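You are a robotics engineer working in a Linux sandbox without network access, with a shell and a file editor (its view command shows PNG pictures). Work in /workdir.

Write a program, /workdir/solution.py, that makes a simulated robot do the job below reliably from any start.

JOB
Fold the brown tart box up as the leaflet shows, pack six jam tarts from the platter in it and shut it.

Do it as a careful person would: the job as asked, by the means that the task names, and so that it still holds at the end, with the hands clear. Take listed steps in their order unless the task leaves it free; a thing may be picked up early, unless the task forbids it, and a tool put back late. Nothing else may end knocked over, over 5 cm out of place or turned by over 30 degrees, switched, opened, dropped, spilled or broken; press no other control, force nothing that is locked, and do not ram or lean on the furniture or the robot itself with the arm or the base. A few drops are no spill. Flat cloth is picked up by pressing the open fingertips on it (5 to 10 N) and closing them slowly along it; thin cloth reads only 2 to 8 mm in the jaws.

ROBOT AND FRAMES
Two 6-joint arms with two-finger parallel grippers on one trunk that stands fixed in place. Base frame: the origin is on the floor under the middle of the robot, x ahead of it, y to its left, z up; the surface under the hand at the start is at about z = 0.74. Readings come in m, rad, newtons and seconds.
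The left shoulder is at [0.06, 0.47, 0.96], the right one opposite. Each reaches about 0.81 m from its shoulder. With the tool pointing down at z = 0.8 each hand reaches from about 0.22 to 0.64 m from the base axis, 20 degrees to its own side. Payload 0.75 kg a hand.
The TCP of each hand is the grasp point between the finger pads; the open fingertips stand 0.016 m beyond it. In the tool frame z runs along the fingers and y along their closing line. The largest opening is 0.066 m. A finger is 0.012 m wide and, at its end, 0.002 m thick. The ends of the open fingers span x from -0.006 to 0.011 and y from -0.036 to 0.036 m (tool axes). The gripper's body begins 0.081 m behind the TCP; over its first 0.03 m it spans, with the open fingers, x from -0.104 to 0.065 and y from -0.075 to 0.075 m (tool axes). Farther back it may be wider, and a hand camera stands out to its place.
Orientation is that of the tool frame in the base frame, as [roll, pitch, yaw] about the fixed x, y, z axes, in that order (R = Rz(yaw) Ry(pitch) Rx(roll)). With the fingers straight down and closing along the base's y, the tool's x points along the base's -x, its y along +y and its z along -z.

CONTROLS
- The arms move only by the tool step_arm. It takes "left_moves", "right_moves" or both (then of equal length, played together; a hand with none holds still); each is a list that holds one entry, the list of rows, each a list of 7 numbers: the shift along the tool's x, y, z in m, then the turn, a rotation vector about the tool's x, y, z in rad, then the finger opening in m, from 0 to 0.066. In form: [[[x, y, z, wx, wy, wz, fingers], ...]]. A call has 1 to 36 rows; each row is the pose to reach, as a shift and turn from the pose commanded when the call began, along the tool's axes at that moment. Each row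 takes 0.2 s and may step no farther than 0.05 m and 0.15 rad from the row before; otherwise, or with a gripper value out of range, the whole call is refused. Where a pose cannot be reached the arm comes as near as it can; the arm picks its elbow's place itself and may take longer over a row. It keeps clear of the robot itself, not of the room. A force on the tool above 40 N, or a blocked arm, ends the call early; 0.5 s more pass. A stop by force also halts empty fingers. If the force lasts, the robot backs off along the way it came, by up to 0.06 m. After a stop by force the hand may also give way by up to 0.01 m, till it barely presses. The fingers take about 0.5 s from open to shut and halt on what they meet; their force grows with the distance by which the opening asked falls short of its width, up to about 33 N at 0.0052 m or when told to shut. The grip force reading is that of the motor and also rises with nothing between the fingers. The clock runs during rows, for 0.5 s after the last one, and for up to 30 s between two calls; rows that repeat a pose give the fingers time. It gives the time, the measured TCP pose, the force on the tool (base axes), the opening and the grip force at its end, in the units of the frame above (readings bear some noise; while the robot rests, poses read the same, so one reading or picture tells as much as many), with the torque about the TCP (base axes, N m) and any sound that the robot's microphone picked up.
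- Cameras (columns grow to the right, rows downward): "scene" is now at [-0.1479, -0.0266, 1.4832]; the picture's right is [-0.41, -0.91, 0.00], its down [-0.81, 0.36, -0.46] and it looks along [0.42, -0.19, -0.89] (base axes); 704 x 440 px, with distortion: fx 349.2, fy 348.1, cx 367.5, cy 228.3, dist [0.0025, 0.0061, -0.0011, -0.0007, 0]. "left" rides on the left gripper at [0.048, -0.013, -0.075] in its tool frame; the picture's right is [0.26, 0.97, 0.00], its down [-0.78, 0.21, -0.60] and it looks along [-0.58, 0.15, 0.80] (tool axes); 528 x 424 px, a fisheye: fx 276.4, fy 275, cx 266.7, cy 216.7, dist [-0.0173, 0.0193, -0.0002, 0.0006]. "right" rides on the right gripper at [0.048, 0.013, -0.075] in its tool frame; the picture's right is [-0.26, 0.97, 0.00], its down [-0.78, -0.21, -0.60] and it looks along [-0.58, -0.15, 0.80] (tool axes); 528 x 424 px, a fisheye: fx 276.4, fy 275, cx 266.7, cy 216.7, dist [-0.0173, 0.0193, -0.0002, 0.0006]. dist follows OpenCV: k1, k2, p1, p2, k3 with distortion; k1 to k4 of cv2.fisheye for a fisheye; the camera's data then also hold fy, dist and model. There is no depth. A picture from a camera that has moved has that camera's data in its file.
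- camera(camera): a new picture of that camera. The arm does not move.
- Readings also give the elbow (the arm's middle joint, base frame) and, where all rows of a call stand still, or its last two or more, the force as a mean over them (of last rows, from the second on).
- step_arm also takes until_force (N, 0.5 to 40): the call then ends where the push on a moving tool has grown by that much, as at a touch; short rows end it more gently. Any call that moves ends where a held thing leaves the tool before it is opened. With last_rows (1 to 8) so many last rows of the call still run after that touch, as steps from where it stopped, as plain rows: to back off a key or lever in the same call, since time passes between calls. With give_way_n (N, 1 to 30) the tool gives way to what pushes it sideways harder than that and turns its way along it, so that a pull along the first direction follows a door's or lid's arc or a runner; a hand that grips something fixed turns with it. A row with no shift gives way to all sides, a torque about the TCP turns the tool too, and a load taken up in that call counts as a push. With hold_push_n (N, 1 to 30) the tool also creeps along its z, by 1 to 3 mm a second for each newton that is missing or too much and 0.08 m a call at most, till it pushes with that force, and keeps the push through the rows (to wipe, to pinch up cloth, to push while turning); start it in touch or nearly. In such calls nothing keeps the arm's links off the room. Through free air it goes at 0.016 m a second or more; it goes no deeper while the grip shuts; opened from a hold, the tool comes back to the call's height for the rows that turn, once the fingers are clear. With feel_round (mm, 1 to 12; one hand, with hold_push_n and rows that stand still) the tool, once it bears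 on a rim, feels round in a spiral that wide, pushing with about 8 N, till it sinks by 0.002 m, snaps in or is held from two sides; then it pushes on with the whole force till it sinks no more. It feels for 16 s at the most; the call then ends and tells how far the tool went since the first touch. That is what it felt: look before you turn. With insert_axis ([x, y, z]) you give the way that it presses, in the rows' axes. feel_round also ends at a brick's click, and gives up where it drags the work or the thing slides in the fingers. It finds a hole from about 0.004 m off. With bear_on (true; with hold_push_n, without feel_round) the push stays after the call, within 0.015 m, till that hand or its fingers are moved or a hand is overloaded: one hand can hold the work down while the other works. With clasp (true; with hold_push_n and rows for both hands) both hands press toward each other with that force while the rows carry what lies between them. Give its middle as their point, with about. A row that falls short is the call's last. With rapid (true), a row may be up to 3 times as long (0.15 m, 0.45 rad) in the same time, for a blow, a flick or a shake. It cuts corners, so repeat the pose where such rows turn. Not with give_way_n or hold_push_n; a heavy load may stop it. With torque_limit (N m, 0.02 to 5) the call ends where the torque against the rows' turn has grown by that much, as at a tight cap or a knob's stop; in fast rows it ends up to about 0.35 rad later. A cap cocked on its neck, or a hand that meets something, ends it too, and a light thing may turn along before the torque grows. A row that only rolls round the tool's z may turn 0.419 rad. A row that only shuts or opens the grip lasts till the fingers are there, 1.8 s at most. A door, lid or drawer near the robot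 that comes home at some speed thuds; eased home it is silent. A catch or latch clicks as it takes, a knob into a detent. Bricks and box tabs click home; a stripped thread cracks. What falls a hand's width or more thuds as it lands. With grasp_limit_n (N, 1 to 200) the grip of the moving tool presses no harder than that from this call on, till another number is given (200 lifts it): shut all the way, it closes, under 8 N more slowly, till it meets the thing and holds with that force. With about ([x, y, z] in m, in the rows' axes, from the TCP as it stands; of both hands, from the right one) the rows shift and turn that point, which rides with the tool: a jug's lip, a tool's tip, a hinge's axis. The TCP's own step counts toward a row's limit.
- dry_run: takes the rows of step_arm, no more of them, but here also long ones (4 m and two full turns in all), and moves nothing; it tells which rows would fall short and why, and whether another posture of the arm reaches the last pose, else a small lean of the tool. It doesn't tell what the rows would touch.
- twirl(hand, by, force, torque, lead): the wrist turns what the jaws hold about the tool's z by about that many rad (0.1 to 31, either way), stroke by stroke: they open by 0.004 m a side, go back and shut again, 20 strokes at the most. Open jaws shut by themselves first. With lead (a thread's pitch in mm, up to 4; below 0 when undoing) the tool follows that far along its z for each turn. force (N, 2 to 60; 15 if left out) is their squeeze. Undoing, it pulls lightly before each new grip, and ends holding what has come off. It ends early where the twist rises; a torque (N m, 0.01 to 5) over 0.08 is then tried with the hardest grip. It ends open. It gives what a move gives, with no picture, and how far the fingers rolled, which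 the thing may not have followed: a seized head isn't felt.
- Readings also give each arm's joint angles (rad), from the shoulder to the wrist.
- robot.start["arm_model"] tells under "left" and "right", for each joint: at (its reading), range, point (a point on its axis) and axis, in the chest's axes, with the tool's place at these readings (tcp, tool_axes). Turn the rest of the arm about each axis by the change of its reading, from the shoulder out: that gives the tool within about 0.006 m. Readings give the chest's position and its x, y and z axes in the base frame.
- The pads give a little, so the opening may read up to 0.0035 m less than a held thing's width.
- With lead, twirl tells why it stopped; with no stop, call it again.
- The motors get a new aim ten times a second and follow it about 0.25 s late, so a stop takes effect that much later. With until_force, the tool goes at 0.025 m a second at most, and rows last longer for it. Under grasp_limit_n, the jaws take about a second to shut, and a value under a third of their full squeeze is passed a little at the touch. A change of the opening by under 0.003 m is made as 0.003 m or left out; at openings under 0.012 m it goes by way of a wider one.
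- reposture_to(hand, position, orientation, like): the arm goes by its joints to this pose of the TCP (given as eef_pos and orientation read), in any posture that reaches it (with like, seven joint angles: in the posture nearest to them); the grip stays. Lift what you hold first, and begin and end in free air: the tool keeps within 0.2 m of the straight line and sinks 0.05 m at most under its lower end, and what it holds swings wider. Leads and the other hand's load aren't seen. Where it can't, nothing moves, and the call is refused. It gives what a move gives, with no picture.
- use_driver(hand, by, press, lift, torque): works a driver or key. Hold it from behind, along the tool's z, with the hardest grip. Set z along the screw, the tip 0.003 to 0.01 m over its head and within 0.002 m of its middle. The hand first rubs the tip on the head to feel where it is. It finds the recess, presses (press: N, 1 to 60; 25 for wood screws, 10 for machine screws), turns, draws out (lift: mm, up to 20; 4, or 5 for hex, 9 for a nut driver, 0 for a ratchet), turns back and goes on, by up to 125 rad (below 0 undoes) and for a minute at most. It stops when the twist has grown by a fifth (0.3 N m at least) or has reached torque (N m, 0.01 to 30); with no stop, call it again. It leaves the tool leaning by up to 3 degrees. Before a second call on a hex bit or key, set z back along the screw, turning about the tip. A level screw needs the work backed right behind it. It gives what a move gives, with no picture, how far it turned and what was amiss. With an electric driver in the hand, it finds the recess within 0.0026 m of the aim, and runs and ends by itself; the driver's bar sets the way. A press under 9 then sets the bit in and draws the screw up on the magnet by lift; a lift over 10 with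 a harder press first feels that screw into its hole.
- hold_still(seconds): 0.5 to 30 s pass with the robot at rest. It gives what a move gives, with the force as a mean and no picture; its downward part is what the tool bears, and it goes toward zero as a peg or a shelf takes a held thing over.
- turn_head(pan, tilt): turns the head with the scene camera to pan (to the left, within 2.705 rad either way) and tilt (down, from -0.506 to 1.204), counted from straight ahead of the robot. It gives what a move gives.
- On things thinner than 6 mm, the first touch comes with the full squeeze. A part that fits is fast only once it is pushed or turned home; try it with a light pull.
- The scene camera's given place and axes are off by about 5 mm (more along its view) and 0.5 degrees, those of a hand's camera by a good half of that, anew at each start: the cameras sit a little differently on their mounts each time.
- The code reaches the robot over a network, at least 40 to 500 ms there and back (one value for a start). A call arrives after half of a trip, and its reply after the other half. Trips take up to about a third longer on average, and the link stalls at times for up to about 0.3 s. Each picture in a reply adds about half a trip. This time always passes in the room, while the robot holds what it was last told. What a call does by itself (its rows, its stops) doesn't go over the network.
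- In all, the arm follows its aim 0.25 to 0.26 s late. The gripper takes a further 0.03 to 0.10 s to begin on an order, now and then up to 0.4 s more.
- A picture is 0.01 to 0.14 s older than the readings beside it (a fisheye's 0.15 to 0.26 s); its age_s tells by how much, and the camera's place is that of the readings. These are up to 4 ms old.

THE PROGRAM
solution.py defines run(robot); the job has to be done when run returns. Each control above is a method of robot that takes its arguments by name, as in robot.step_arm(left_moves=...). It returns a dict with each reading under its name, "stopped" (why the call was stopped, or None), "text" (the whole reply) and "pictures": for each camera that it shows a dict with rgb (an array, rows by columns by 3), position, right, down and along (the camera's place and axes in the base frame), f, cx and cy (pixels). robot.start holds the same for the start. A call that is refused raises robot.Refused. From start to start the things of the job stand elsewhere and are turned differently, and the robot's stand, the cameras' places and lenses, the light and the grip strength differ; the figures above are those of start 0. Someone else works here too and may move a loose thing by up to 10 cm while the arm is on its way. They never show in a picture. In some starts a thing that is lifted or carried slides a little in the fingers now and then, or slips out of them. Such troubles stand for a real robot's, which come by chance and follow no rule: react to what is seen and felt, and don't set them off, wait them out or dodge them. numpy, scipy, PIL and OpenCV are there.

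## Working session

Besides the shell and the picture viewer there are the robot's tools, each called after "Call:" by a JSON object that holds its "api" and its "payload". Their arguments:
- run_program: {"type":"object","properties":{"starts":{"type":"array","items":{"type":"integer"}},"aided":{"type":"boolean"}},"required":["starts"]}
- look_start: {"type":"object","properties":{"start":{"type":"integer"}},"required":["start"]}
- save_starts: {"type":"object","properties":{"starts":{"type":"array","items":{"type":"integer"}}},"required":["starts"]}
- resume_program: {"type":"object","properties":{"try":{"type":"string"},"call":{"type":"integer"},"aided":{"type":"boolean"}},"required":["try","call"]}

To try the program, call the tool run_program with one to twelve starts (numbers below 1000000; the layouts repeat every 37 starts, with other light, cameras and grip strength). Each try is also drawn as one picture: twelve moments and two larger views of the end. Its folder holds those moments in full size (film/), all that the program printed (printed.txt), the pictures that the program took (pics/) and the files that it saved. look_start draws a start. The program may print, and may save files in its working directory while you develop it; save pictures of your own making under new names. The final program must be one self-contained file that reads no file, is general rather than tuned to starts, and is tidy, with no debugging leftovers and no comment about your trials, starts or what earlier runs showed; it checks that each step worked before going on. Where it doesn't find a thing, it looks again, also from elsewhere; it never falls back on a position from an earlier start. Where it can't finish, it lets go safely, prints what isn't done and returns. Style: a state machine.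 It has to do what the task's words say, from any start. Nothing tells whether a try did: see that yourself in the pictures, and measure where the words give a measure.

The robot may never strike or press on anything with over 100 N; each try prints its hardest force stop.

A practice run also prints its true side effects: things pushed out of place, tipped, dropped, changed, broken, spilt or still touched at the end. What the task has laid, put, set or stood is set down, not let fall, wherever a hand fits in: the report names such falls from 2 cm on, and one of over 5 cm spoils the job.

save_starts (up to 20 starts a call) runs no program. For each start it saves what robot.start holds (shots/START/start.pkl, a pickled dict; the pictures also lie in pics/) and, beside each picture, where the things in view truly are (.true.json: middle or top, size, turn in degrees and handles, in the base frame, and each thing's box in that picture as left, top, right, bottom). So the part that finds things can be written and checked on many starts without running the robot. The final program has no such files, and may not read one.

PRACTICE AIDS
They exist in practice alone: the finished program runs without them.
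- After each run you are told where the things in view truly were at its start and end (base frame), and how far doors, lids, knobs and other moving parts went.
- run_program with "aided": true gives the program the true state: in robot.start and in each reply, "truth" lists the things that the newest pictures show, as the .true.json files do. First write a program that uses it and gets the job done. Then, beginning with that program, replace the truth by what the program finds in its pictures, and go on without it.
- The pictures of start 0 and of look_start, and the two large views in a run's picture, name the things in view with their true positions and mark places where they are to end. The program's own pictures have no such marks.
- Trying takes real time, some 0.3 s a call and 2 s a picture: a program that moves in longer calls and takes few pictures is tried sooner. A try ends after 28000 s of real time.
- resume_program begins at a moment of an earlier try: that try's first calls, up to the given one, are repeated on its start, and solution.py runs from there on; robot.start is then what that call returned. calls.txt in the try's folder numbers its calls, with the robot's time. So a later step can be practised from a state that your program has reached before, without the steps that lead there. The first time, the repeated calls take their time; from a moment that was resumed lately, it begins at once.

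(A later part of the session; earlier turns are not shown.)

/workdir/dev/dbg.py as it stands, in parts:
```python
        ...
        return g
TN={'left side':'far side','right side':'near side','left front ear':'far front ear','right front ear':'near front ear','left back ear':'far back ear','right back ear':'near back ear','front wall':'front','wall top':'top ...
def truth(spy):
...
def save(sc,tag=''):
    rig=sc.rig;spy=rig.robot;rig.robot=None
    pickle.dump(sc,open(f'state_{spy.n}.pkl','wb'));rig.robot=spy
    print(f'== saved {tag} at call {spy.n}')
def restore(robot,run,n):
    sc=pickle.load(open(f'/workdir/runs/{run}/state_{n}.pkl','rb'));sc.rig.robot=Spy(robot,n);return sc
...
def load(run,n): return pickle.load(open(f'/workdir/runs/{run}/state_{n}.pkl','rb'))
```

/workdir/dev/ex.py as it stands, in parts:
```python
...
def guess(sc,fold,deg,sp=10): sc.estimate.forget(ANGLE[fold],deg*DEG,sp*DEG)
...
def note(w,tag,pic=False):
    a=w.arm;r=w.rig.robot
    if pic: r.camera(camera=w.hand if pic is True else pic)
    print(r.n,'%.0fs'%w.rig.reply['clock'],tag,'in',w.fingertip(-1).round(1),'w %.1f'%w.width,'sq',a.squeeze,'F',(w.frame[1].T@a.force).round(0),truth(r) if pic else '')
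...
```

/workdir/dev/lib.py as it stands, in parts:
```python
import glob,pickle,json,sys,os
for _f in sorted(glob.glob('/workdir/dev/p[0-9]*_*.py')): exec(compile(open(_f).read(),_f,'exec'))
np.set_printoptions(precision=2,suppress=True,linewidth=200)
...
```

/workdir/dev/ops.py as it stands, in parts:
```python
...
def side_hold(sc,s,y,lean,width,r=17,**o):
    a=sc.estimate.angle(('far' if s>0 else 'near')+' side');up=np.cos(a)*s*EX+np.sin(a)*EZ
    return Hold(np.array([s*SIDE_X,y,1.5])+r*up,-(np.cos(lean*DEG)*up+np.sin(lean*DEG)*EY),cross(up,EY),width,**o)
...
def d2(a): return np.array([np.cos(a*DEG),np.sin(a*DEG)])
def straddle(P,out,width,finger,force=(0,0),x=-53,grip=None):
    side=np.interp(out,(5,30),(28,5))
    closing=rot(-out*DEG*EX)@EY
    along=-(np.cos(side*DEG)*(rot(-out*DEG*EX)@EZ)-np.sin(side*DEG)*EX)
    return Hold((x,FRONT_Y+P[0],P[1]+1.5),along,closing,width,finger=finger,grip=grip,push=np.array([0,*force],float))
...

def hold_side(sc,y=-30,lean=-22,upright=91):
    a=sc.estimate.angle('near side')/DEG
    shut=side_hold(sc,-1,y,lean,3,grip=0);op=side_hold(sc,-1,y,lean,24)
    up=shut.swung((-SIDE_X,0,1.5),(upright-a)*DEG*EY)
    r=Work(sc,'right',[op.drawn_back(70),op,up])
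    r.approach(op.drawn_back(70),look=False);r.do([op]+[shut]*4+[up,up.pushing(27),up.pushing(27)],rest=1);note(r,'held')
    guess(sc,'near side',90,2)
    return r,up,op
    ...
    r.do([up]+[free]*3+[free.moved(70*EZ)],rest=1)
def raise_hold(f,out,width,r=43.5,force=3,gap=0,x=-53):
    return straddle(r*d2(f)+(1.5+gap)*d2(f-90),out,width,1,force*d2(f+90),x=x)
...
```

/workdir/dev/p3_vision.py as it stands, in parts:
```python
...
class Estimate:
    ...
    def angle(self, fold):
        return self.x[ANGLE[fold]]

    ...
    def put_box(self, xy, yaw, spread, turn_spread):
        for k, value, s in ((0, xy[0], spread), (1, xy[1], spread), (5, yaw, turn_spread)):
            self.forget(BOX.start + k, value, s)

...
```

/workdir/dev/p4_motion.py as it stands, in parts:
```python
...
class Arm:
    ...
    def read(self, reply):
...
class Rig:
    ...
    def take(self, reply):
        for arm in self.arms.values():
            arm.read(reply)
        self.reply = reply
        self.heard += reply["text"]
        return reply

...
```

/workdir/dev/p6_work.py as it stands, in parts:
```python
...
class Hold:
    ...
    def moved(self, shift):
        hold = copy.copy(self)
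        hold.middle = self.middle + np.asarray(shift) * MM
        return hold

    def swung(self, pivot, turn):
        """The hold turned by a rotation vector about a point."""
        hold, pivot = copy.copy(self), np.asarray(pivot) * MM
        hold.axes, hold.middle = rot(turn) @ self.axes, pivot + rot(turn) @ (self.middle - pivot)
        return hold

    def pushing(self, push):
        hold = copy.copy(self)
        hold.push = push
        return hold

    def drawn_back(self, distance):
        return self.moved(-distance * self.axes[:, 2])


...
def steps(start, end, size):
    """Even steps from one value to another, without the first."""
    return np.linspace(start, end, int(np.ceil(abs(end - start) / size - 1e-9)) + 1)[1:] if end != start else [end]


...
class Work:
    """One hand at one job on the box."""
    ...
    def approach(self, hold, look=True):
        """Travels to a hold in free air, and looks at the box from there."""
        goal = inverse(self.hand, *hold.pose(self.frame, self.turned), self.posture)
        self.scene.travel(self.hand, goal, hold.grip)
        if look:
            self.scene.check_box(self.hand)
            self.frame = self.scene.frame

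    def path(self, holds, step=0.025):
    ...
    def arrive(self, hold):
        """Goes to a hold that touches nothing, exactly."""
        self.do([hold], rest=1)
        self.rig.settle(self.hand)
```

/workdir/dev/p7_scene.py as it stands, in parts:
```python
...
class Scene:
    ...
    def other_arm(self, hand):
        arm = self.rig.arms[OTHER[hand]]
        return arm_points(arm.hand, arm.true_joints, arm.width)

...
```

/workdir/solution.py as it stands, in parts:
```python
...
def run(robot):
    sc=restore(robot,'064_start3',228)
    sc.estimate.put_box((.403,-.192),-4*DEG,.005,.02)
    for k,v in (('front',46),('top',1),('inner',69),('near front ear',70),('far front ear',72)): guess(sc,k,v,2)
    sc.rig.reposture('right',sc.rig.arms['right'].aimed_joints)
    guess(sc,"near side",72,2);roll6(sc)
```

```bash
cd /workdir/dev; cat > /tmp/t.py <<'E'
import sys;sys.path.insert(0,'/workdir/dev')
from ops import *
sc=load('064_start3',228)
sc.estimate.put_box((.403,-.192),-4*DEG,.005,.02)
for k,v in (('front',46),('top',1),('inner',69),('near front ear',70),('far front ear',72),('near side',72)): guess(sc,k,v,2)
for y,lean in ((-30,-22),(-50,-6),(-60,0),(-30,10),(-30,20)):
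    a=72
    shut=side_hold(sc,-1,y,lean,3,grip=0);op=side_hold(sc,-1,y,lean,24)
    up=shut.swung((-SIDE_X,0,1.5),(91-a)*DEG*EY)
    print(y,lean)
    why('right',[op.drawn_back(70),op,up],sc.frame,sc.obstacles+[TABLE],sc.other_arm('right'))
E
python /tmp/t.py
```

```text
-30 -22
right 1 reach 0.301 q4 -0.13..0.40 margin [2.23 0.88 0.52 1.85 1.7  1.07] gaps [  3.03 210.48  11.2 ] other -3
right 1 reach 0.301 q4 -0.40..0.13 margin [ 2.23  0.88  0.52 -0.61  1.43  0.13] gaps [  3.03 210.48  11.2 ] other -3
right -1 reach 0.296 q4 -0.39..0.08 margin [ 2.26  0.88  0.5   0.82  1.44 -1.51] gaps [  2.88 222.44  11.2 ] other 53
right -1 reach 0.296 q4 -0.08..0.39 margin [ 2.26  0.88  0.5  -2.32  1.75  1.63] gaps [  2.88 222.44  11.2 ] other 53
-50 -6
right 1 reach 0.328 q4 0.28..0.54 margin [2.08 0.87 0.69 2.27 1.65 2.13] gaps [  3.86 184.27  12.52] other -3
right 1 reach 0.328 q4 -0.54..-0.28 margin [ 2.08  0.87  0.69 -0.26  1.29 -0.23] gaps [  3.86 184.27  12.52] other -3
right -1 reach 0.322 q4 0.27..0.53 margin [ 2.1   0.88  0.66  2.23  1.66 -0.25] gaps [  3.81 212.6   12.52] other 34
right -1 reach 0.322 q4 -0.53..-0.27 margin [ 2.1   0.88  0.66 -0.26  1.3   2.11] gaps [  3.81 212.6   12.52] other 34
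-60 0
right 1 reach 0.337 q4 0.41..0.63 margin [2.04 0.85 0.75 2.34 1.56 2.28] gaps [  3.03 176.32  13.03] other -10
right 1 reach 0.337 q4 -0.63..-0.41 margin [ 2.04  0.85  0.75 -0.11  1.2  -0.17] gaps [  3.03 176.32  13.03] other -10
right -1 reach 0.331 q4 0.40..0.62 margin [ 2.06  0.87  0.72  2.32  1.57 -0.18] gaps [  2.94 211.16  13.03] other 30
right -1 reach 0.331 q4 -0.62..-0.40 margin [ 2.06  0.87  0.72 -0.11  1.21  2.26] gaps [  2.94 211.16  13.03] other 30
-30 10
right 1 reach 0.389 q4 0.70..0.90 margin [1.94 0.73 0.99 2.48 1.29 2.5 ] gaps [  5.89 136.87  12.18] other -25
right 1 reach 0.389 q4 -0.90..-0.70 margin [ 1.94  0.73  0.99  0.03  0.93 -0.12] gaps [  5.89 136.87  12.18] other -25
right -1 reach 0.382 q4 0.69..0.89 margin [ 1.95  0.75  0.96  2.47  1.3  -0.12] gaps [  5.78 171.87  12.18] other -17
right -1 reach 0.382 q4 -0.89..-0.69 margin [1.95 0.75 0.96 0.03 0.94 2.49] gaps [  5.78 171.87  12.18] other -17
-30 20
right 1 reach 0.418 q4 0.93..1.13 margin [1.9  0.64 1.13 2.52 1.06 2.59] gaps [  7.6  119.18  11.36] other -40
right 1 reach 0.418 q4 -1.13..-0.93 margin [ 1.9   0.64  1.13  0.11  0.7  -0.1 ] gaps [  7.6  119.18  11.36] other -40
right -1 reach 0.412 q4 0.92..1.12 margin [ 1.91  0.67  1.1   2.51  1.07 -0.11] gaps [  7.38 158.54  11.36] other -39
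right -1 reach 0.412 q4 -1.12..-0.92 margin [1.91 0.67 1.1  0.11 0.71 2.58] gaps [  7.38 158.54  11.36] other -39
```

```bash
cd /workdir/dev; python - <<'E'
s=open('ops.py').read()
a=s.index('def hold_side');b=s.index('def raise_hold')
s=s[:a]+'''def wall_hold(x,y,z,lean,width,**o):
    return Hold((x,y,z),rot(lean*DEG*EX)@-EZ,EX,width,**o)
def hold_side(sc,y=-35,lean=8,s=-1):
    op=wall_hold(s*(SIDE_X+6),y,14,lean,32);up=wall_hold(s*SIDE_X,y,14,lean,3,grip=0)
    r=Work(sc,'right',[op.drawn_back(70),op,up])
    r.approach(op.drawn_back(70),look=False);r.do([op,wall_hold(s*(SIDE_X+3),y,14,lean,14),up,up,up,up,up.pushing(27),up.pushing(27)],rest=1);note(r,'held',True)
    guess(sc,'near side' if s<0 else 'far side',90,2)
    return r,up,op
def let_side_go(r,up,op):
    r.do([up]+[op]*3+[op.drawn_back(70)],rest=1)
'''+s[b:]
open('ops.py','w').write(s)
E
cat > /tmp/t.py <<'E'
import sys;sys.path.insert(0,'/workdir/dev')
from ops import *
sc=load('064_start3',228)
sc.estimate.put_box((.403,-.192),-4*DEG,.005,.02)
print(rot(22*DEG*EX)@-EZ)
for y,lean in ((-35,8),(-35,0),(-35,15),(-35,22)):
    s=-1
    op=wall_hold(s*(SIDE_X+6),y,14,lean,32);up=wall_hold(s*SIDE_X,y,14,lean,3,grip=0)
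    print(y,lean)
    why('right',[op.drawn_back(70),op,up],sc.frame,sc.obstacles+[TABLE],sc.other_arm('right'))
E
python /tmp/t.py
```

```text
[ 0.    0.37 -0.93]
-35 8
right 1 reach 0.324 q4 0.47..0.69 margin [2.31 0.86 0.87 2.84 1.5  0.8 ] gaps [ 34.86 203.05  13.28] other 20
right 1 reach 0.324 q4 -0.69..-0.47 margin [2.31 0.86 0.87 0.06 1.14 2.09] gaps [ 34.86 203.05  13.28] other 20
right -1 reach 0.330 q4 0.48..0.70 margin [2.29 0.85 0.9  2.85 1.49 2.12] gaps [ 34.95 178.7   13.28] other -7
right -1 reach 0.330 q4 -0.70..-0.48 margin [2.29 0.85 0.9  0.06 1.13 0.78] gaps [ 34.95 178.7   13.28] other -7
-35 0
right 1 reach 0.352 q4 0.62..0.84 margin [2.25 0.82 0.96 3.05 1.35 0.61] gaps [ 35.76 190.29  14.  ] other 2
right 1 reach 0.352 q4 -0.84..-0.62 margin [ 2.25  0.82  0.96 -0.09  0.99  2.34] gaps [ 35.76 190.29  14.  ] other 2
right -1 reach 0.358 q4 0.63..0.84 margin [2.23 0.81 0.99 3.05 1.35 2.35] gaps [ 35.85 160.04  14.  ] other -11
right -1 reach 0.358 q4 -0.84..-0.63 margin [ 2.23  0.81  0.99 -0.09  0.99  0.59] gaps [ 35.85 160.04  14.  ] other -11
-35 15
right 1 reach 0.306 q4 0.38..0.59 margin [2.37 0.87 0.79 2.51 1.6  1.06] gaps [ 34.13 214.47  12.67] other 41
right 1 reach 0.306 q4 -0.59..-0.38 margin [2.37 0.87 0.79 0.27 1.24 1.74] gaps [ 34.13 214.47  12.67] other 41
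right -1 reach 0.312 q4 0.39..0.60 margin [2.35 0.87 0.81 2.54 1.59 1.78] gaps [ 34.22 195.56  12.67] other -4
right -1 reach 0.312 q4 -0.60..-0.39 margin [2.35 0.87 0.81 0.26 1.23 1.03] gaps [ 34.22 195.56  12.67] other -4
-35 22
right 1 reach 0.290 q4 0.35..0.53 margin [2.43 0.87 0.71 2.05 1.66 1.41] gaps [ 33.46 225.92  12.07] other 58
right 1 reach 0.290 q4 -0.53..-0.35 margin [2.43 0.87 0.71 0.56 1.3  1.24] gaps [ 33.46 225.92  12.07] other 58
right -1 reach 0.295 q4 0.36..0.53 margin [2.41 0.88 0.73 2.09 1.66 1.3 ] gaps [ 33.54 212.55  12.07] other -3
right -1 reach 0.295 q4 -0.53..-0.36 margin [2.41 0.88 0.73 0.54 1.3  1.37] gaps [ 33.54 212.55  12.07] other -3
```

```bash
cd /workdir/dev; sed -i 's/def hold_side(sc,y=-35,lean=8,s=-1)/def hold_side(sc,y=-35,lean=18,s=-1)/' ops.py; cat ../solution.py
```

```text
import sys;sys.path.insert(0,'/workdir/dev')
from ops import *
def run(robot):
    sc=restore(robot,'064_start3',228)
    sc.estimate.put_box((.403,-.192),-4*DEG,.005,.02)
    for k,v in (('front',46),('top',1),('inner',69),('near front ear',70),('far front ear',72)): guess(sc,k,v,2)
    sc.rig.reposture('right',sc.rig.arms['right'].aimed_joints)
    guess(sc,"near side",72,2);roll6(sc)
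```

Call:
{"api": "resume_program", "payload": {"try": "064_start3", "call": 228, "aided": true}}

```text
start 3: the program ran to its end; ended at 396 s after 33 calls; force stops 0; side effects: none; picture: runs/070_start3/film.png
truly, at the start (base frame, m): brown tart box middle [0.439, -0.214, 0.742], turned 173.0 degrees; jam tart middle [0.573, 0.11, 0.761], turned 18.0 degrees; brown tart box inside top [0.438, -0.215, 0.743], turned 173.0 degrees; jam tart middle [0.577, 0.196, 0.761], turned 42.0 degrees; jam tart middle [0.566, 0.018, 0.761], turned 32.0 degrees; jam tart middle [0.491, 0.204, 0.761], turned 78.0 degrees; jam tart middle [0.486, 0.11, 0.761], turned 1.0 degrees; jam tart middle [0.483, 0.027, 0.761], turned 43.0 degrees; brown tart box front wall middle [0.454, -0.091, 0.742], turned to -0.1 degrees (shut 90.0, open 0.0); brown tart box right front ear middle [0.338, -0.074, 0.742], turned to 0.0 degrees (shut 90.0, open 0.0); brown tart box wall top middle [0.458, -0.067, 0.742], turned to -0.0 degrees (shut 90.0, open 0.0); brown tart box right side middle [0.321, -0.198, 0.742], turned to 0.0 degrees (shut 90.0, open 0.0); brown tart box inner wall middle [0.461, -0.042, 0.742], turned to -0.0 degrees (shut 90.0, open 0.0); brown tart box left front ear middle [0.572, -0.104, 0.742], turned to 0.0 degrees (shut 90.0, open 0.0); brown tart box left side middle [0.556, -0.229, 0.742], turned to 0.0 degrees (shut 90.0, open 0.0); platter middle [0.529, 0.111, 0.745], turned -3.0 degrees
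truly, at the end (base frame, m): brown tart box middle [0.402, -0.191, 0.742], turned 175.0 degrees; jam tart middle [0.574, 0.112, 0.761], turned 18.0 degrees; brown tart box inside top [0.402, -0.192, 0.743], turned 175.0 degrees; jam tart middle [0.579, 0.198, 0.761], turned 41.0 degrees; jam tart middle [0.566, 0.021, 0.761], turned 31.0 degrees; jam tart middle [0.492, 0.207, 0.761], turned 77.0 degrees; jam tart middle [0.487, 0.114, 0.761], turned 1.0 degrees; jam tart middle [0.483, 0.03, 0.761], turned 43.0 degrees; brown tart box right back ear middle [0.312, -0.294, 0.768], turned to 61.8 degrees (shut 90.0, open 0.0); brown tart box inner wall middle [0.412, -0.07, 0.799], turned to 68.9 degrees (shut 90.0, open 0.0); brown tart box right front ear middle [0.333, -0.079, 0.77], turned to 74.5 degrees (shut 90.0, open 0.0); brown tart box right side middle [0.3, -0.183, 0.762], turned to 73.1 degrees (shut 90.0, open 0.0); brown tart box wall top middle [0.413, -0.061, 0.778], turned to 1.3 degrees (shut 90.0, open 0.0); brown tart box front wall middle [0.411, -0.076, 0.759], turned to 51.8 degrees (shut 90.0, open 0.0); brown tart box back wall middle [0.392, -0.314, 0.742], turned to 0.0 degrees (shut 90.0, open 0.0); brown tart box left front ear middle [0.486, -0.093, 0.768], turned to 77.6 degrees (shut 90.0, open 0.0)
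truly, parts that move: brown tart box front wall turns from 90 (shut) to 0 (open) degrees: -0.1 at the start, -0.1 to 91.6 on the way, 51.8 at the end; brown tart box right front ear turns from 90 (shut) to 0 (open) degrees: 0 at the start, 0 to 112.9 on the way, 74.5 at the end; brown tart box wall top turns from 90 (shut) to 0 (open) degrees: -0 at the start, -0.8 to 11.6 on the way, 1.3 at the end; brown tart box right side turns from 90 (shut) to 0 (open) degrees: 0 at the start, 0 to 89.8 on the way, 73.1 at the end; brown tart box inner wall turns from 90 (shut) to 0 (open) degrees: -0 at the start, -0 to 115.6 on the way, 68.9 at the end; brown tart box left front ear turns from 90 (shut) to 0 (open) degrees: 0 at the start, 0 to 77.7 on the way, 77.6 at the end; brown tart box left side turns from 90 (shut) to 0 (open) degrees: 0 at the start, 0 to 82.6 on the way, 82.6 at the end; brown tart box left back ear turns from 90 (shut) to 0 (open) degrees: 68.2 at the start, 68.2 to 68.2 on the way, 68.2 at the end
side=89.8 inner=68.7 top=0.9 near back ear=61.8 near front ear=86.0 front=41.7 far back ear=68.2 box=[0.401, -0.19] -5.0 tilt 0
241 374s 66 in [-49.5  95.5  64. ] w 33.8 sq 1.0 F [-2.  5.  2.] near side=89.7 inner=86.5 near front ear=87.8 top=3.0 front=62.7 near back ear=61.8 far back ear=68.2 far side=71.6 box=[0.402, -0.19] -5.0 tilt 0
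243 376s raised in [-49.5  75.2  67.1] w 33.5 sq 0.0 F [-3.  7.  5.] near side=89.7 near front ear=89.5 inner=67.0 top=1.0 front=88.3 near back ear=61.8 far side=71.6 far back ear=68.2 box=[0.402, -0.19] -4.0 tilt 0
245 378s 181 in [-48.7  70.1  61.8] w 33.8 sq 0.6 F [-4.  7. 12.] near side=89.6 near front ear=95.7 inner=73.7 top=4.1 near back ear=61.8 front=90.9 far side=73.3 far back ear=68.2 box=[0.402, -0.19] -4.0 tilt 0
247 380s 205 in [-48.5  68.7  57.4] w 32.0 sq 5.3 F [-6. 10. 19.] near front ear=109.2 near side=89.2 inner=82.4 top=3.5 near back ear=61.8 front=91.4 far side=75.4 far back ear=68.2 box=[0.402, -0.19] -4.0 tilt 0
249 382s 224 in [-48.7  69.   55.5] w 31.0 sq 8.7 F [-8. 10. 22.] near front ear=110.4 near side=89.3 inner=87.3 top=3.3 near back ear=61.8 front=91.5 far side=76.7 far back ear=68.2 box=[0.402, -0.191] -5.0 tilt 0
251 384s 244 in [-48.4  69.3  53.5] w 30.0 sq 8.5 F [-10.  12.  27.] near front ear=111.8 near side=89.3 inner=90.4 top=4.5 near back ear=61.8 front=91.5 far side=78.2 far back ear=68.2 box=[0.402, -0.191] -5.0 tilt 0
253 387s 263 in [-48.2  70.4  51.8] w 28.5 sq 7.5 F [-9. 10. 27.] near front ear=108.5 near side=89.4 top=3.9 inner=95.3 near back ear=61.8 front=91.4 far side=79.7 far back ear=68.2 box=[0.402, -0.191] -5.0 tilt 0
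255 389s squeeze in [-48.2  77.5  50.4] w 21.0 sq 32.7 F [-10.  15.  25.] near front ear=107.8 near side=89.4 top=-0.8 inner=108.0 near back ear=61.8 front=91.3 far back ear=68.2 far side=81.6 box=[0.402, -0.191] -5.0 tilt 0
257 391s open in [-49.6  72.2  37.6] w 30.5 sq 0.7 F [ 1. -2.  7.] near front ear=89.6 near side=89.5 top=11.5 inner=115.6 front=89.7 near back ear=61.8 far side=82.6 far back ear=68.2 box=[0.402, -0.191] -5.0 tilt 0
259 393s free in [-51.9  83.1 108.5] w 30.5 sq 0.0 F [-1.  1. -2.] near side=89.5 near back ear=61.8 inner=68.9 near front ear=86.8 top=1.3 front=52.0 far front ear=77.7 box=[0.402, -0.191] -5.0 tilt 0
261 396s scene in [-51.7  82.7 109.9] w 30.5 sq 0.1 F [ 1. -0. -2.] near back ear=61.8 inner=68.9 near front ear=74.5 near side=73.1 top=1.3 front=51.8 far front ear=77.6 box=[0.402, -0.191] -5.0 tilt 0
== saved  at call 261
```

```bash
cd /workdir; cat dev/mont.py; ls runs/070_start3/pics | grep png; head -12 runs/070_start3/printed.txt
```

```text
import sys,glob
from PIL import Image, ImageDraw
def mont(files,cols=3,scale=1.0,out='/tmp/m.png'):
    ims=[Image.open(f).convert('RGB') for f in files]
    w=int(max(i.width for i in ims)*scale);h=int(max(i.height for i in ims)*scale)
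    W=Image.new('RGB',(w*cols,h*((len(ims)+cols-1)//cols)))
    for k,(i,f) in enumerate(zip(ims,files)):
        i=i.resize((int(i.width*scale),int(i.height*scale)),Image.LANCZOS); ImageDraw.Draw(i).text((3,3),f.split('/')[-1],fill=(255,255,0))
        W.paste(i,(w*(k%cols),h*(k//cols)))
    W.save(out)
if __name__=='__main__':
    mont(sys.argv[3:],int(sys.argv[1]),float(sys.argv[2]))
273_scene.png
278_right.png
280_left.png
285_left.png
287_left.png
289_left.png
291_left.png
293_left.png
295_left.png
297_left.png
299_left.png
301_left.png
303_left.png
306_left.png
308_scene.png
233 364s held in [-97.6 -32.7  18.6] w 1.8 sq 32.6 F [-4. -3. 29.] near side=89.8 near back ear=61.8 inner=68.7 near front ear=86.0 top=0.9 front=41.7 far front ear=70.1 box=[0.401, -0.191] -5.0 tilt 0
left 1 reach 0.575 q4 0.46..0.99 margin [1.84 0.14 0.54 1.98 1.2  1.66] gaps [68.18 59.12 10.71] other 22
left 1 reach 0.575 q4 -0.99..-0.46 margin [ 1.84  0.14  0.54 -0.58  0.84 -0.12] gaps [68.18 59.12 10.71] other 22
left -1 reach 0.572 q4 0.44..0.98 margin [ 1.82  0.15  0.57  1.96  1.21 -0.14] gaps [-4.94 65.77 10.71] other 22
left -1 reach 0.572 q4 -0.98..-0.44 margin [ 1.82  0.15  0.57 -0.59  0.85  1.63] gaps [-4.94 65.77 10.71] other 22
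   look 235 0.79 [ 404.5  -185.29] -4.6 {'front': 47.1, 'top': -1.2, 'inner': 66.4, 'far side': 70.5, 'far front ear': 72.0, 'far back ear': 66.9, 'near side': 87.9, 'near front ear': 69.9, 'near back ear': 61.7} | near side=89.8 near back ear=61.8 inner=68.7 top=0.9 near front ear=86.0 front=41.7 far back ear=68.2 box=[0.401, -0.191] -5.0 tilt 0
239 372s start in [-53.1 132.3  63.7] w 33.5 sq 0.0 F [-0.  0. -1.] near side=89.8 inner=68.7 top=0.9 near back ear=61.8 near front ear=86.0 front=41.7 far back ear=68.2 box=[0.401, -0.19] -5.0 tilt 0
241 374s 66 in [-49.5  95.5  64. ] w 33.8 sq 1.0 F [-2.  5.  2.] near side=89.7 inner=86.5 near front ear=87.8 top=3.0 front=62.7 near back ear=61.8 far back ear=68.2 far side=71.6 box=[0.402, -0.19] -5.0 tilt 0
243 376s raised in [-49.5  75.2  67.1] w 33.5 sq 0.0 F [-3.  7.  5.] near side=89.7 near front ear=89.5 inner=67.0 top=1.0 front=88.3 near back ear=61.8 far side=71.6 far back ear=68.2 box=[0.402, -0.19] -4.0 tilt 0
245 378s 181 in [-48.7  70.1  61.8] w 33.8 sq 0.6 F [-4.  7. 12.] near side=89.6 near front ear=95.7 inner=73.7 top=4.1 near back ear=61.8 front=90.9 far side=73.3 far back ear=68.2 box=[0.402, -0.19] -4.0 tilt 0
247 380s 205 in [-48.5  68.7  57.4] w 32.0 sq 5.3 F [-6. 10. 19.] near front ear=109.2 near side=89.2 inner=82.4 top=3.5 near back ear=61.8 front=91.4 far side=75.4 far back ear=68.2 box=[0.402, -0.19] -4.0 tilt 0
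249 382s 224 in [-48.7  69.   55.5] w 31.0 sq 8.7 F [-8. 10. 22.] near front ear=110.4 near side=89.3 inner=87.3 top=3.3 near back ear=61.8 front=91.5 far side=76.7 far back ear=68.2 box=[0.402, -0.191] -5.0 tilt 0
```

View /workdir/runs/070_start3/film.png

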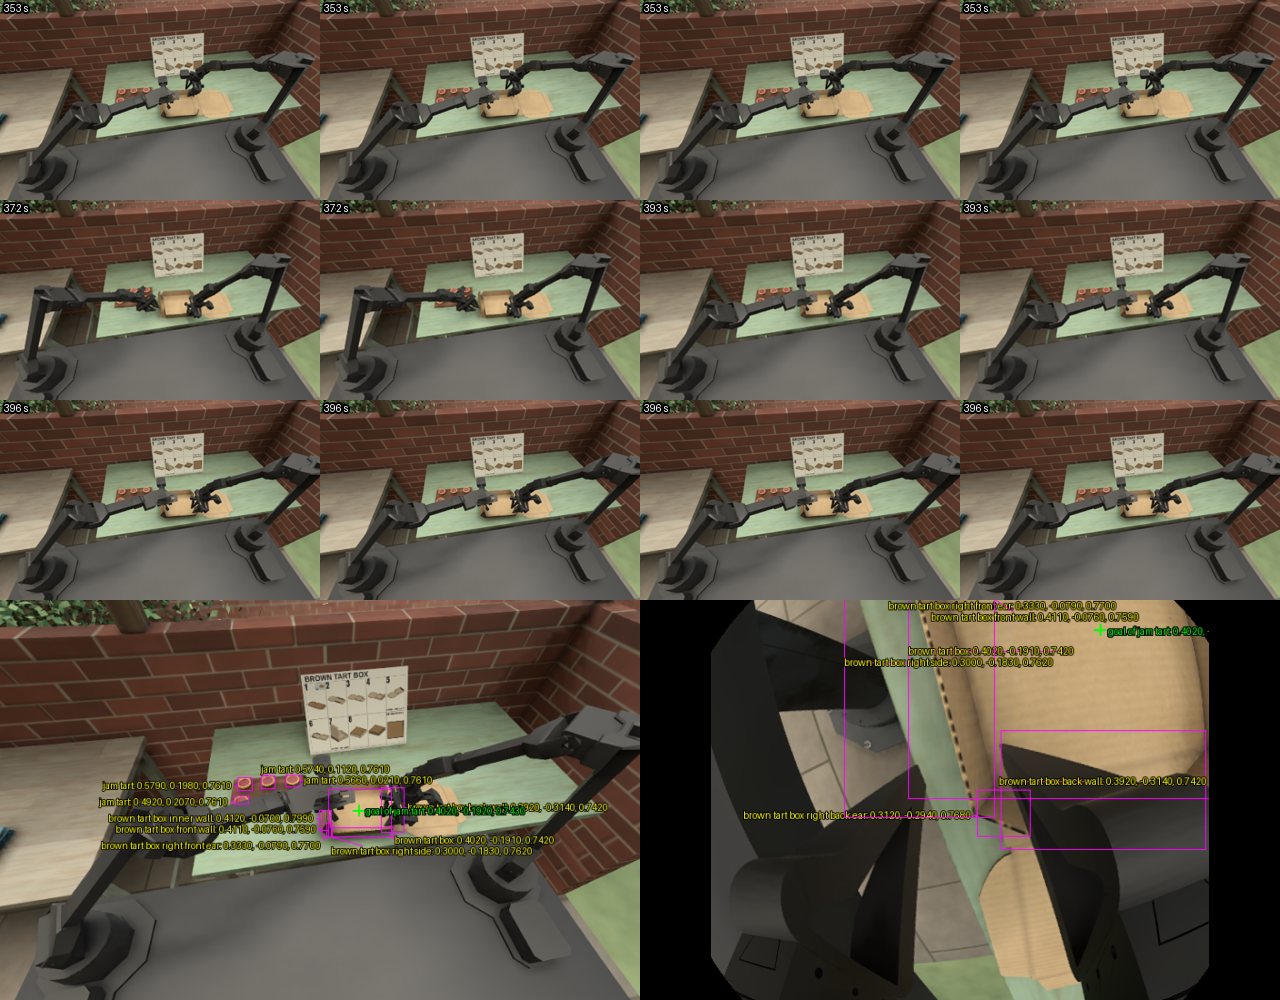

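```bash
cd /workdir/runs/070_start3/pics; python /workdir/dev/mont.py 3 0.9 289_left.png 291_left.png 293_left.png 299_left.png 301_left.png 303_left.png
```

```text
(no output)
```

View /tmp/m.png

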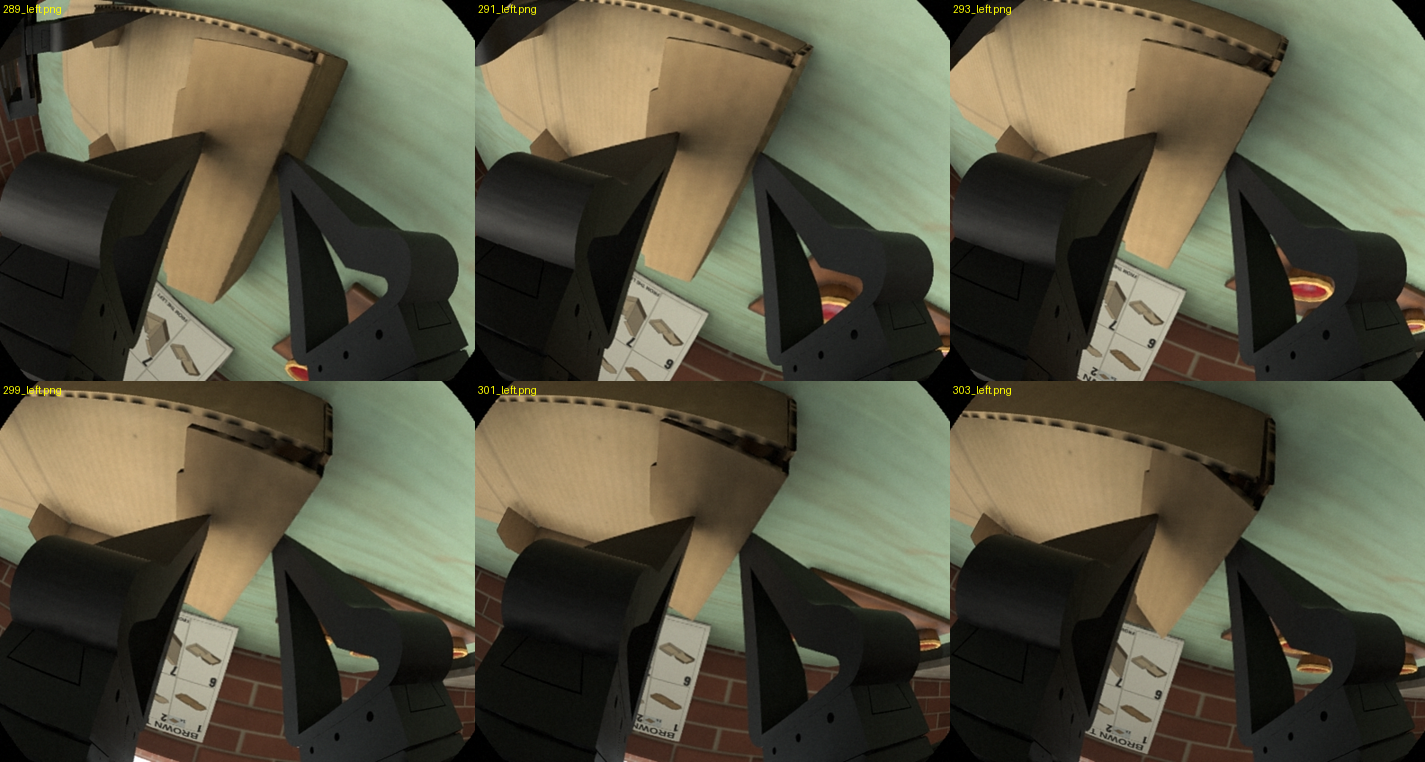

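```bash
cd /workdir/dev; cat >> ops.py <<'E'

def roof_hold(t2,t3,out,force,slack,rho=30,x=-53):
    tot=90+t2+t3;P=np.array([0,43.])+6.8*d2(90+t2)+rho*d2(tot)+1.5*d2(tot-90)
    w=(1.5+slack-P[0])/np.cos(out*DEG)
    return straddle(P,out,w,-1,(0,-force),x=x)
def roll7(sc):
    e=sc.estimate;rig=sc.rig
    f,t2,t3=[e.angle(k)/DEG for k in ('front','top','inner')]
    K=[(1,68,38,2,2),(2,90,34,5,3),(10,115,24,8,4),(25,125,14,9,4),(60,112,5,9,2),(85,95,2,9,0)]
    R=[raise_hold(a,np.interp(a,(50,90),(42,38)),40,r=np.interp(a,(50,90),(43.5,39))) for a in steps(f,88,7)]
    first=raise_hold(f,42,40,force=0).moved((0,24,10))
    plan=[first.moved(50*EZ),first]+R[::3]+[roof_hold(*k) for k in K]
    held=hold_side(sc)
    w=Work(sc,'left',plan)
    w.approach(first.moved(50*EZ));w.arrive(first);note(w,'start',True)
    w.do([raise_hold(f,42,40,force=0).moved((0,12,4))]+R,10,rest=1);note(w,'raised',True);save(sc)
    for i in range(5):
        k0,k1=np.array(K[i],float),np.array(K[i+1],float)
        w.do([roof_hold(*(k0+(k1-k0)*t)) for t in np.linspace(0,1,5)[1:]],rest=1);note(w,'%d'%(90+sum(K[i+1][:2])),True)
    w.do([straddle((-8.3,13),2,9.8,-1,(0,-9),grip=0)]*4,rest=1);note(w,'squeeze',True)
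    w.do([straddle((-8.3,10),2,9.8,-1,(0,-20),grip=0)]*2,rest=1);note(w,'press',True)
    w.do([straddle((-18,14),2,30,-1)]*3,rest=2);note(w,'open',True)
    w.do([straddle((-18,110),6,30,-1)],rest=2)
    note(w,'free',True);let_side_go(*held);note(w,'scene','scene');save(sc)
E
sed -i 's/roll6/roll7/' ../solution.py
```

```text
(no output)
```

Call:
{"api": "resume_program", "payload": {"try": "064_start3", "call": 228, "aided": true}}

```text
start 3: the program crashed; ended at 390 s after 26 calls; force stops 1, the hardest at 40 N; side effects: tart box front is still touched; tart box inner is still touched; tart box right side is still touched; picture: runs/071_start3/film.png
truly, at the start (base frame, m): brown tart box middle [0.439, -0.214, 0.742], turned 173.0 degrees; jam tart middle [0.573, 0.11, 0.761], turned 18.0 degrees; brown tart box inside top [0.438, -0.215, 0.743], turned 173.0 degrees; jam tart middle [0.577, 0.196, 0.761], turned 42.0 degrees; jam tart middle [0.566, 0.018, 0.761], turned 32.0 degrees; jam tart middle [0.491, 0.204, 0.761], turned 78.0 degrees; jam tart middle [0.486, 0.11, 0.761], turned 1.0 degrees; jam tart middle [0.483, 0.027, 0.761], turned 43.0 degrees; brown tart box front wall middle [0.454, -0.091, 0.742], turned to -0.1 degrees (shut 90.0, open 0.0); brown tart box right front ear middle [0.338, -0.074, 0.742], turned to 0.0 degrees (shut 90.0, open 0.0); brown tart box wall top middle [0.458, -0.067, 0.742], turned to -0.0 degrees (shut 90.0, open 0.0); brown tart box right side middle [0.321, -0.198, 0.742], turned to 0.0 degrees (shut 90.0, open 0.0); brown tart box inner wall middle [0.461, -0.042, 0.742], turned to -0.0 degrees (shut 90.0, open 0.0); brown tart box left front ear middle [0.572, -0.104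, 0.742], turned to 0.0 degrees (shut 90.0, open 0.0); brown tart box left side middle [0.556, -0.229, 0.742], turned to 0.0 degrees (shut 90.0, open 0.0); platter middle [0.529, 0.111, 0.745], turned -3.0 degrees
truly, at the end (base frame, m): brown tart box middle [0.403, -0.192, 0.742], turned 175.0 degrees; jam tart middle [0.574, 0.112, 0.761], turned 18.0 degrees; brown tart box inside top [0.403, -0.193, 0.743], turned 175.0 degrees; jam tart middle [0.579, 0.198, 0.761], turned 41.0 degrees; jam tart middle [0.566, 0.021, 0.761], turned 31.0 degrees; jam tart middle [0.492, 0.207, 0.761], turned 77.0 degrees; jam tart middle [0.487, 0.114, 0.761], turned 1.0 degrees; jam tart middle [0.483, 0.03, 0.761], turned 43.0 degrees; brown tart box right front ear middle [0.342, -0.088, 0.763], turned to 89.6 degrees (shut 90.0, open 0.0); brown tart box right side middle [0.307, -0.184, 0.763], turned to 89.3 degrees (shut 90.0, open 0.0); brown tart box wall top middle [0.411, -0.091, 0.788], turned to 7.4 degrees (shut 90.0, open 0.0); brown tart box inner wall middle [0.41, -0.107, 0.777], turned to 124.3 degrees (shut 90.0, open 0.0); brown tart box front wall middle [0.411, -0.09, 0.763], turned to 89.5 degrees (shut 90.0, open 0.0); brown tart box back wall middle [0.393, -0.315, 0.742], turned to -0.1 degrees (shut 90.0, open 0.0); brown tart box left back ear middle [0.47, -0.305, 0.765], turned to 68.2 degrees (shut 90.0, open 0.0); brown tart box left side middle [0.501, -0.2, 0.763], turned to 84.7 degrees (shut 90.0, open 0.0)
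truly, parts that move: brown tart box front wall turns from 90 (shut) to 0 (open) degrees: -0.1 at the start, -0.1 to 92.1 on the way, 89.5 at the end; brown tart box right front ear turns from 90 (shut) to 0 (open) degrees: 0 at the start, 0 to 132.9 on the way, 89.6 at the end; brown tart box wall top turns from 90 (shut) to 0 (open) degrees: -0 at the start, -1.8 to 7.4 on the way, 7.4 at the end; brown tart box right side turns from 90 (shut) to 0 (open) degrees: 0 at the start, 0 to 89.8 on the way, 89.3 at the end; brown tart box inner wall turns from 90 (shut) to 0 (open) degrees: -0 at the start, -0 to 124.5 on the way, 124.3 at the end; brown tart box left front ear turns from 90 (shut) to 0 (open) degrees: 0 at the start, 0 to 72.4 on the way, 70.1 at the end; brown tart box left side turns from 90 (shut) to 0 (open) degrees: 0 at the start, 0 to 84.7 on the way, 84.7 at the end; brown tart box left back ear turns from 90 (shut) to 0 (open) degrees: 68.2 at the start, 68.2 to 68.2 on the way, 68.2 at the end
 top=1.2 near back ear=61.8 near front ear=86.2 front=43.4 far back ear=68.2 box=[0.402, -0.19] -5.0 tilt 0
243 377s raised in [-52.2  73.7  65.2] w 39.8 sq 0.6 F [-3.  7.  3.] near front ear=89.3 near side=89.7 inner=74.8 top=1.8 front=85.1 near back ear=61.8 far back ear=68.2 far side=71.7 box=[0.402, -0.19] -4.0 tilt 0
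== saved  at call 243
245 379s 182 in [-52.1  67.5  61.2] w 41.0 sq 4.6 F [-3.  5. 11.] near front ear=90.0 near side=89.7 top=1.7 inner=77.2 front=90.6 near back ear=61.8 far side=72.9 far back ear=68.2 box=[0.402, -0.19] -4.0 tilt 0
247 381s 215 in [-51.6  65.9  56.3] w 38.0 sq 10.5 F [-7. 12. 21.] near front ear=111.2 near side=89.2 top=3.1 inner=83.5 front=91.5 near back ear=61.8 far side=75.2 far back ear=68.2 box=[0.402, -0.19] -4.0 tilt 0
249 383s 240 in [-51.6  68.   53.2] w 33.3 sq 25.0 F [-7. 10. 24.] near front ear=113.6 near side=89.2 top=-0.8 inner=95.2 near back ear=61.8 front=91.6 far side=78.0 far back ear=68.2 box=[0.402, -0.19] -4.0 tilt 0
251 385s 262 in [-51.4  69.7  50.2] w 29.7 sq 26.7 F [-9. 11. 25.] near front ear=127.0 near side=89.1 top=-0.9 inner=102.5 near back ear=61.8 front=92.0 far back ear=68.2 far side=81.0 box=[0.402, -0.191] -5.0 tilt 0
253 388s 270 in [-50.9  75.   48. ] w 24.5 sq 31.3 F [-10.  15.  28.] near front ear=107.1 near side=89.4 top=-1.8 inner=111.2 near back ear=61.8 front=91.3 far back ear=68.2 far side=83.2 box=[0.402, -0.191] -5.0 tilt 0
   ! 254 step_arm ['stopped in row 5 (left hand): the force on the tool passed its limit at 40 N (the readings are from after the stop); the commanded pose is now the measured one']
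Traceback (most recent call last):
  File "solution.py", line 8, in run
    guess(sc,"near side",72,2);roll7(sc)
                               ~~~~~^^^^
  File "/workdir/dev/ops.py", line 313, in roll7
    w.do([straddle((-8.3,13),2,9.8,-1,(0,-9),grip=0)]*4,rest=1);note(w,'squeeze',True)
    ~~~~^^^^^^^^^^^^^^^^^^^^^^^^^^^^^^^^^^^^^^^^^^^^^^^^^^^^^^^
  File "/workdir/dev/p6_work.py", line 140, in do
    raise Trouble(f"the {self.hand} hand was stopped ({stopped})")
lib.Trouble: the left hand was stopped (stopped in row 5 (left hand): the force on the tool passed its limit at 40 N (the readings are from after the stop); the commanded pose is now the measured one)
```

```bash
cd /workdir/dev; cat >> ops.py <<'E'

def compass_hold(u,z,out,width,force,squeeze=0,x=-53):
    return straddle((u,z),out,width,1,(-force[0],-force[1]),x=x,grip=None if not squeeze else 0)
def mix(a,b,n): return [np.array(a,float)+(np.array(b,float)-np.array(a,float))*t for t in np.linspace(0,1,n+1)[1:]]
def C(k,squeeze=0): return compass_hold(*k[:4],k[4:6],squeeze)
E
cat > ../solution.py <<'E'
import sys;sys.path.insert(0,'/workdir/dev')
from ops import *
def run(robot):
    sc=restore(robot,'071_start3',243)
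    K=[(8,38,40,40,2,1),(8,20,40,38,3,6),(4.5,15,36,33,2,7),(1.5,14,28,23.4,0,6),(1.5,14,14,14,0,6),(1.5,14,2,9.8,0,6)]
    w=Work(sc,'left',[C(k) for k in K])
    w.do([C(K[0])]+[C(k) for k in mix(K[0],K[1],5)],rest=1);note(w,'B',True)
    w.do([C(k) for k in mix(K[1],K[2],4)],rest=1);note(w,'C',True)
    w.do([C(k) for k in mix(K[2],K[3],4)],rest=1);note(w,'D',True)
    w.do([C(K[3],1)]*3,rest=1);note(w,'Dsq',True)
    w.do([C(k,1) for k in mix(K[3],K[4],4)],rest=1);note(w,'E',True)
    w.do([C(k,1) for k in mix(K[4],K[5],4)],rest=1);note(w,'F',True);save(sc)
    w.do([straddle((-18,14),2,30,-1)]*3,rest=2);note(w,'open',True)
    w.do([straddle((-18,110),6,30,-1)],rest=2);note(w,'free',True)
E
```

```text
(no output)
```

Call:
{"api": "resume_program", "payload": {"try": "071_start3", "call": 243, "aided": true}}

```text
start 3: the program ran to its end; ended at 395 s after 16 calls; force stops 0; side effects: tart box right side is still touched; picture: runs/072_start3/film.png
truly, at the start (base frame, m): brown tart box middle [0.439, -0.214, 0.742], turned 173.0 degrees; jam tart middle [0.573, 0.11, 0.761], turned 18.0 degrees; brown tart box inside top [0.438, -0.215, 0.743], turned 173.0 degrees; jam tart middle [0.577, 0.196, 0.761], turned 42.0 degrees; jam tart middle [0.566, 0.018, 0.761], turned 32.0 degrees; jam tart middle [0.491, 0.204, 0.761], turned 78.0 degrees; jam tart middle [0.486, 0.11, 0.761], turned 1.0 degrees; jam tart middle [0.483, 0.027, 0.761], turned 43.0 degrees; brown tart box front wall middle [0.454, -0.091, 0.742], turned to -0.1 degrees (shut 90.0, open 0.0); brown tart box right front ear middle [0.338, -0.074, 0.742], turned to 0.0 degrees (shut 90.0, open 0.0); brown tart box wall top middle [0.458, -0.067, 0.742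], turned to -0.0 degrees (shut 90.0, open 0.0); brown tart box right side middle [0.321, -0.198, 0.742], turned to 0.0 degrees (shut 90.0, open 0.0); brown tart box inner wall middle [0.461, -0.042, 0.742], turned to -0.0 degrees (shut 90.0, open 0.0); brown tart box left front ear middle [0.572, -0.104, 0.742], turned to 0.0 degrees (shut 90.0, open 0.0); brown tart box left side middle [0.556, -0.229, 0.742], turned to 0.0 degrees (shut 90.0, open 0.0); platter middle [0.529, 0.111, 0.745], turned -3.0 degrees
truly, at the end (base frame, m): brown tart box middle [0.403, -0.192, 0.741], turned 175.0 degrees; jam tart middle [0.574, 0.112, 0.761], turned 18.0 degrees; brown tart box inside top [0.403, -0.194, 0.743], turned 175.0 degrees; jam tart middle [0.579, 0.198, 0.761], turned 41.0 degrees; jam tart middle [0.566, 0.021, 0.761], turned 31.0 degrees; jam tart middle [0.492, 0.207, 0.761], turned 77.0 degrees; jam tart middle [0.487, 0.114, 0.761], turned 1.0 degrees; jam tart middle [0.483, 0.03, 0.761], turned 43.0 degrees; brown tart box right side middle [0.307, -0.184, 0.763], turned to 89.5 degrees (shut 90.0, open 0.0); brown tart box right back ear middle [0.319, -0.295, 0.763], turned to 61.8 degrees (shut 90.0, open 0.0); brown tart box inner wall middle [0.413, -0.079, 0.794], turned to 72.3 degrees (shut 90.0, open 0.0); brown tart box right front ear middle [0.343, -0.087, 0.763], turned to 86.7 degrees (shut 90.0, open 0.0); brown tart box wall top middle [0.415, -0.063, 0.779], turned to 20.1 degrees (shut 90.0, open 0.0); brown tart box front wall middle [0.413, -0.077, 0.758], turned to 51.5 degrees (shut 90.0, open 0.0); brown tart box back wall middle [0.393, -0.315, 0.741], turned to 0.0 degrees (shut 90.0, open 0.0); brown tart box left back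 ear middle [0.473, -0.306, 0.767], turned to 68.2 degrees (shut 90.0, open 0.0)
truly, parts that move: brown tart box front wall turns from 90 (shut) to 0 (open) degrees: -0.1 at the start, -0.1 to 91.6 on the way, 51.5 at the end; brown tart box right front ear turns from 90 (shut) to 0 (open) degrees: 0 at the start, 0 to 112.6 on the way, 86.7 at the end; brown tart box wall top turns from 90 (shut) to 0 (open) degrees: -0 at the start, -1.5 to 45.3 on the way, 20.1 at the end; brown tart box right side turns from 90 (shut) to 0 (open) degrees: 0 at the start, 0 to 89.8 on the way, 89.5 at the end; brown tart box inner wall turns from 90 (shut) to 0 (open) degrees: -0 at the start, -0 to 127 on the way, 72.3 at the end; brown tart box left front ear turns from 90 (shut) to 0 (open) degrees: 0 at the start, 0 to 101 on the way, 77.5 at the end; brown tart box left side turns from 90 (shut) to 0 (open) degrees: 0 at the start, 0 to 0 on the way, 0 at the end; brown tart box left back ear turns from 90 (shut) to 0 (open) degrees: 68.2 at the start, 68.2 to 68.2 on the way, 68.2 at the end
245 379s B in [-52.3  74.6  60.9] w 39.8 sq 8.2 F [-5.  4. 18.] near front ear=89.2 near side=89.7 top=1.5 inner=82.4 front=84.7 near back ear=61.8 far front ear=91.1 box=[0.402, -0.19] -4.0 tilt 0
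247 381s C in [-51.8  71.   54.8] w 37.2 sq 15.2 F [-9. 14. 22.] near front ear=100.0 near side=89.4 top=1.3 inner=87.5 front=91.0 near back ear=61.8 far front ear=100.5 box=[0.402, -0.19] -4.0 tilt 0
249 384s D in [-51.4  72.   51.6] w 32.0 sq 26.9 F [-11.  18.  25.] near front ear=112.6 near side=89.2 top=-0.7 inner=97.0 front=91.6 near back ear=61.8 far front ear=101.0 box=[0.402, -0.191] -5.0 tilt 0
251 386s Dsq in [-50.3  76.1  48.3] w 26.2 sq 26.1 F [-10.  18.  25.] near front ear=109.9 near side=89.2 top=-1.4 inner=108.1 front=91.5 near back ear=61.8 far front ear=99.0 box=[0.403, -0.192] -5.0 tilt 0
253 388s E in [-46.8  85.9  36.5] w 13.2 sq 24.0 F [-7. 12. 21.] near front ear=90.0 near side=89.4 top=28.1 inner=127.0 front=90.6 near back ear=61.8 far front ear=89.9 box=[0.403, -0.193] -5.0 tilt 0
255 390s F in [-46.8  88.4  34.1] w 9.7 sq 33.0 F [-3.  7. 19.] near front ear=90.0 near side=89.5 top=45.3 inner=125.2 front=90.6 near back ear=61.8 far front ear=89.9 box=[0.403, -0.193] -5.0 tilt 0
== saved  at call 255
257 392s open in [-52.6  80.4  17.2] w 30.5 sq 1.5 F [ 2. -5.  3.] near front ear=89.8 near side=89.6 front=90.4 inner=124.2 top=37.7 near back ear=61.8 far front ear=89.8 box=[0.404, -0.193] -5.0 tilt 0
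259 395s free in [-53.6  83.5 109.1] w 30.2 sq 0.1 F [ 0. -0. -2.] near side=89.5 near back ear=61.8 inner=72.3 near front ear=86.7 top=20.1 front=51.5 far front ear=77.5 box=[0.403, -0.192] -5.0 tilt 0
```

```bash
cd /workdir; cat > solution.py <<'E'
import sys;sys.path.insert(0,'/workdir/dev')
from ops import *
def run(robot):
    sc=restore(robot,'071_start3',243);r=sc.rig.robot
    K=[(8,38,40,40,2,1),(12,24,40,44,0,3)]
    w=Work(sc,'left',[C(k) for k in K])
    w.do([C(K[0])]+[C(k) for k in mix(K[0],K[1],5)],rest=1);note(w,'B',True);note(w,'B','scene')
    for i in range(2):
        sc.rig.take(r.hold_still(seconds=4));note(w,'wait','scene')
    k=(12,20,40,44,0,8)
    w.do([C(k)],rest=1);note(w,'more','scene')
    for i in range(2):
        sc.rig.take(r.hold_still(seconds=4));note(w,'wait','scene')
    for i in range(2):
        w.do([C((18,20,40,44,0,8))]*2+[C((8,20,40,44,0,8))]*2+[C((18,20,40,44,0,8))]*2+[C((12,20,40,44,0,8))]*2,rest=1);note(w,'wiggle','scene')
    note(w,'x',True)
E
```

```text
(no output)
```

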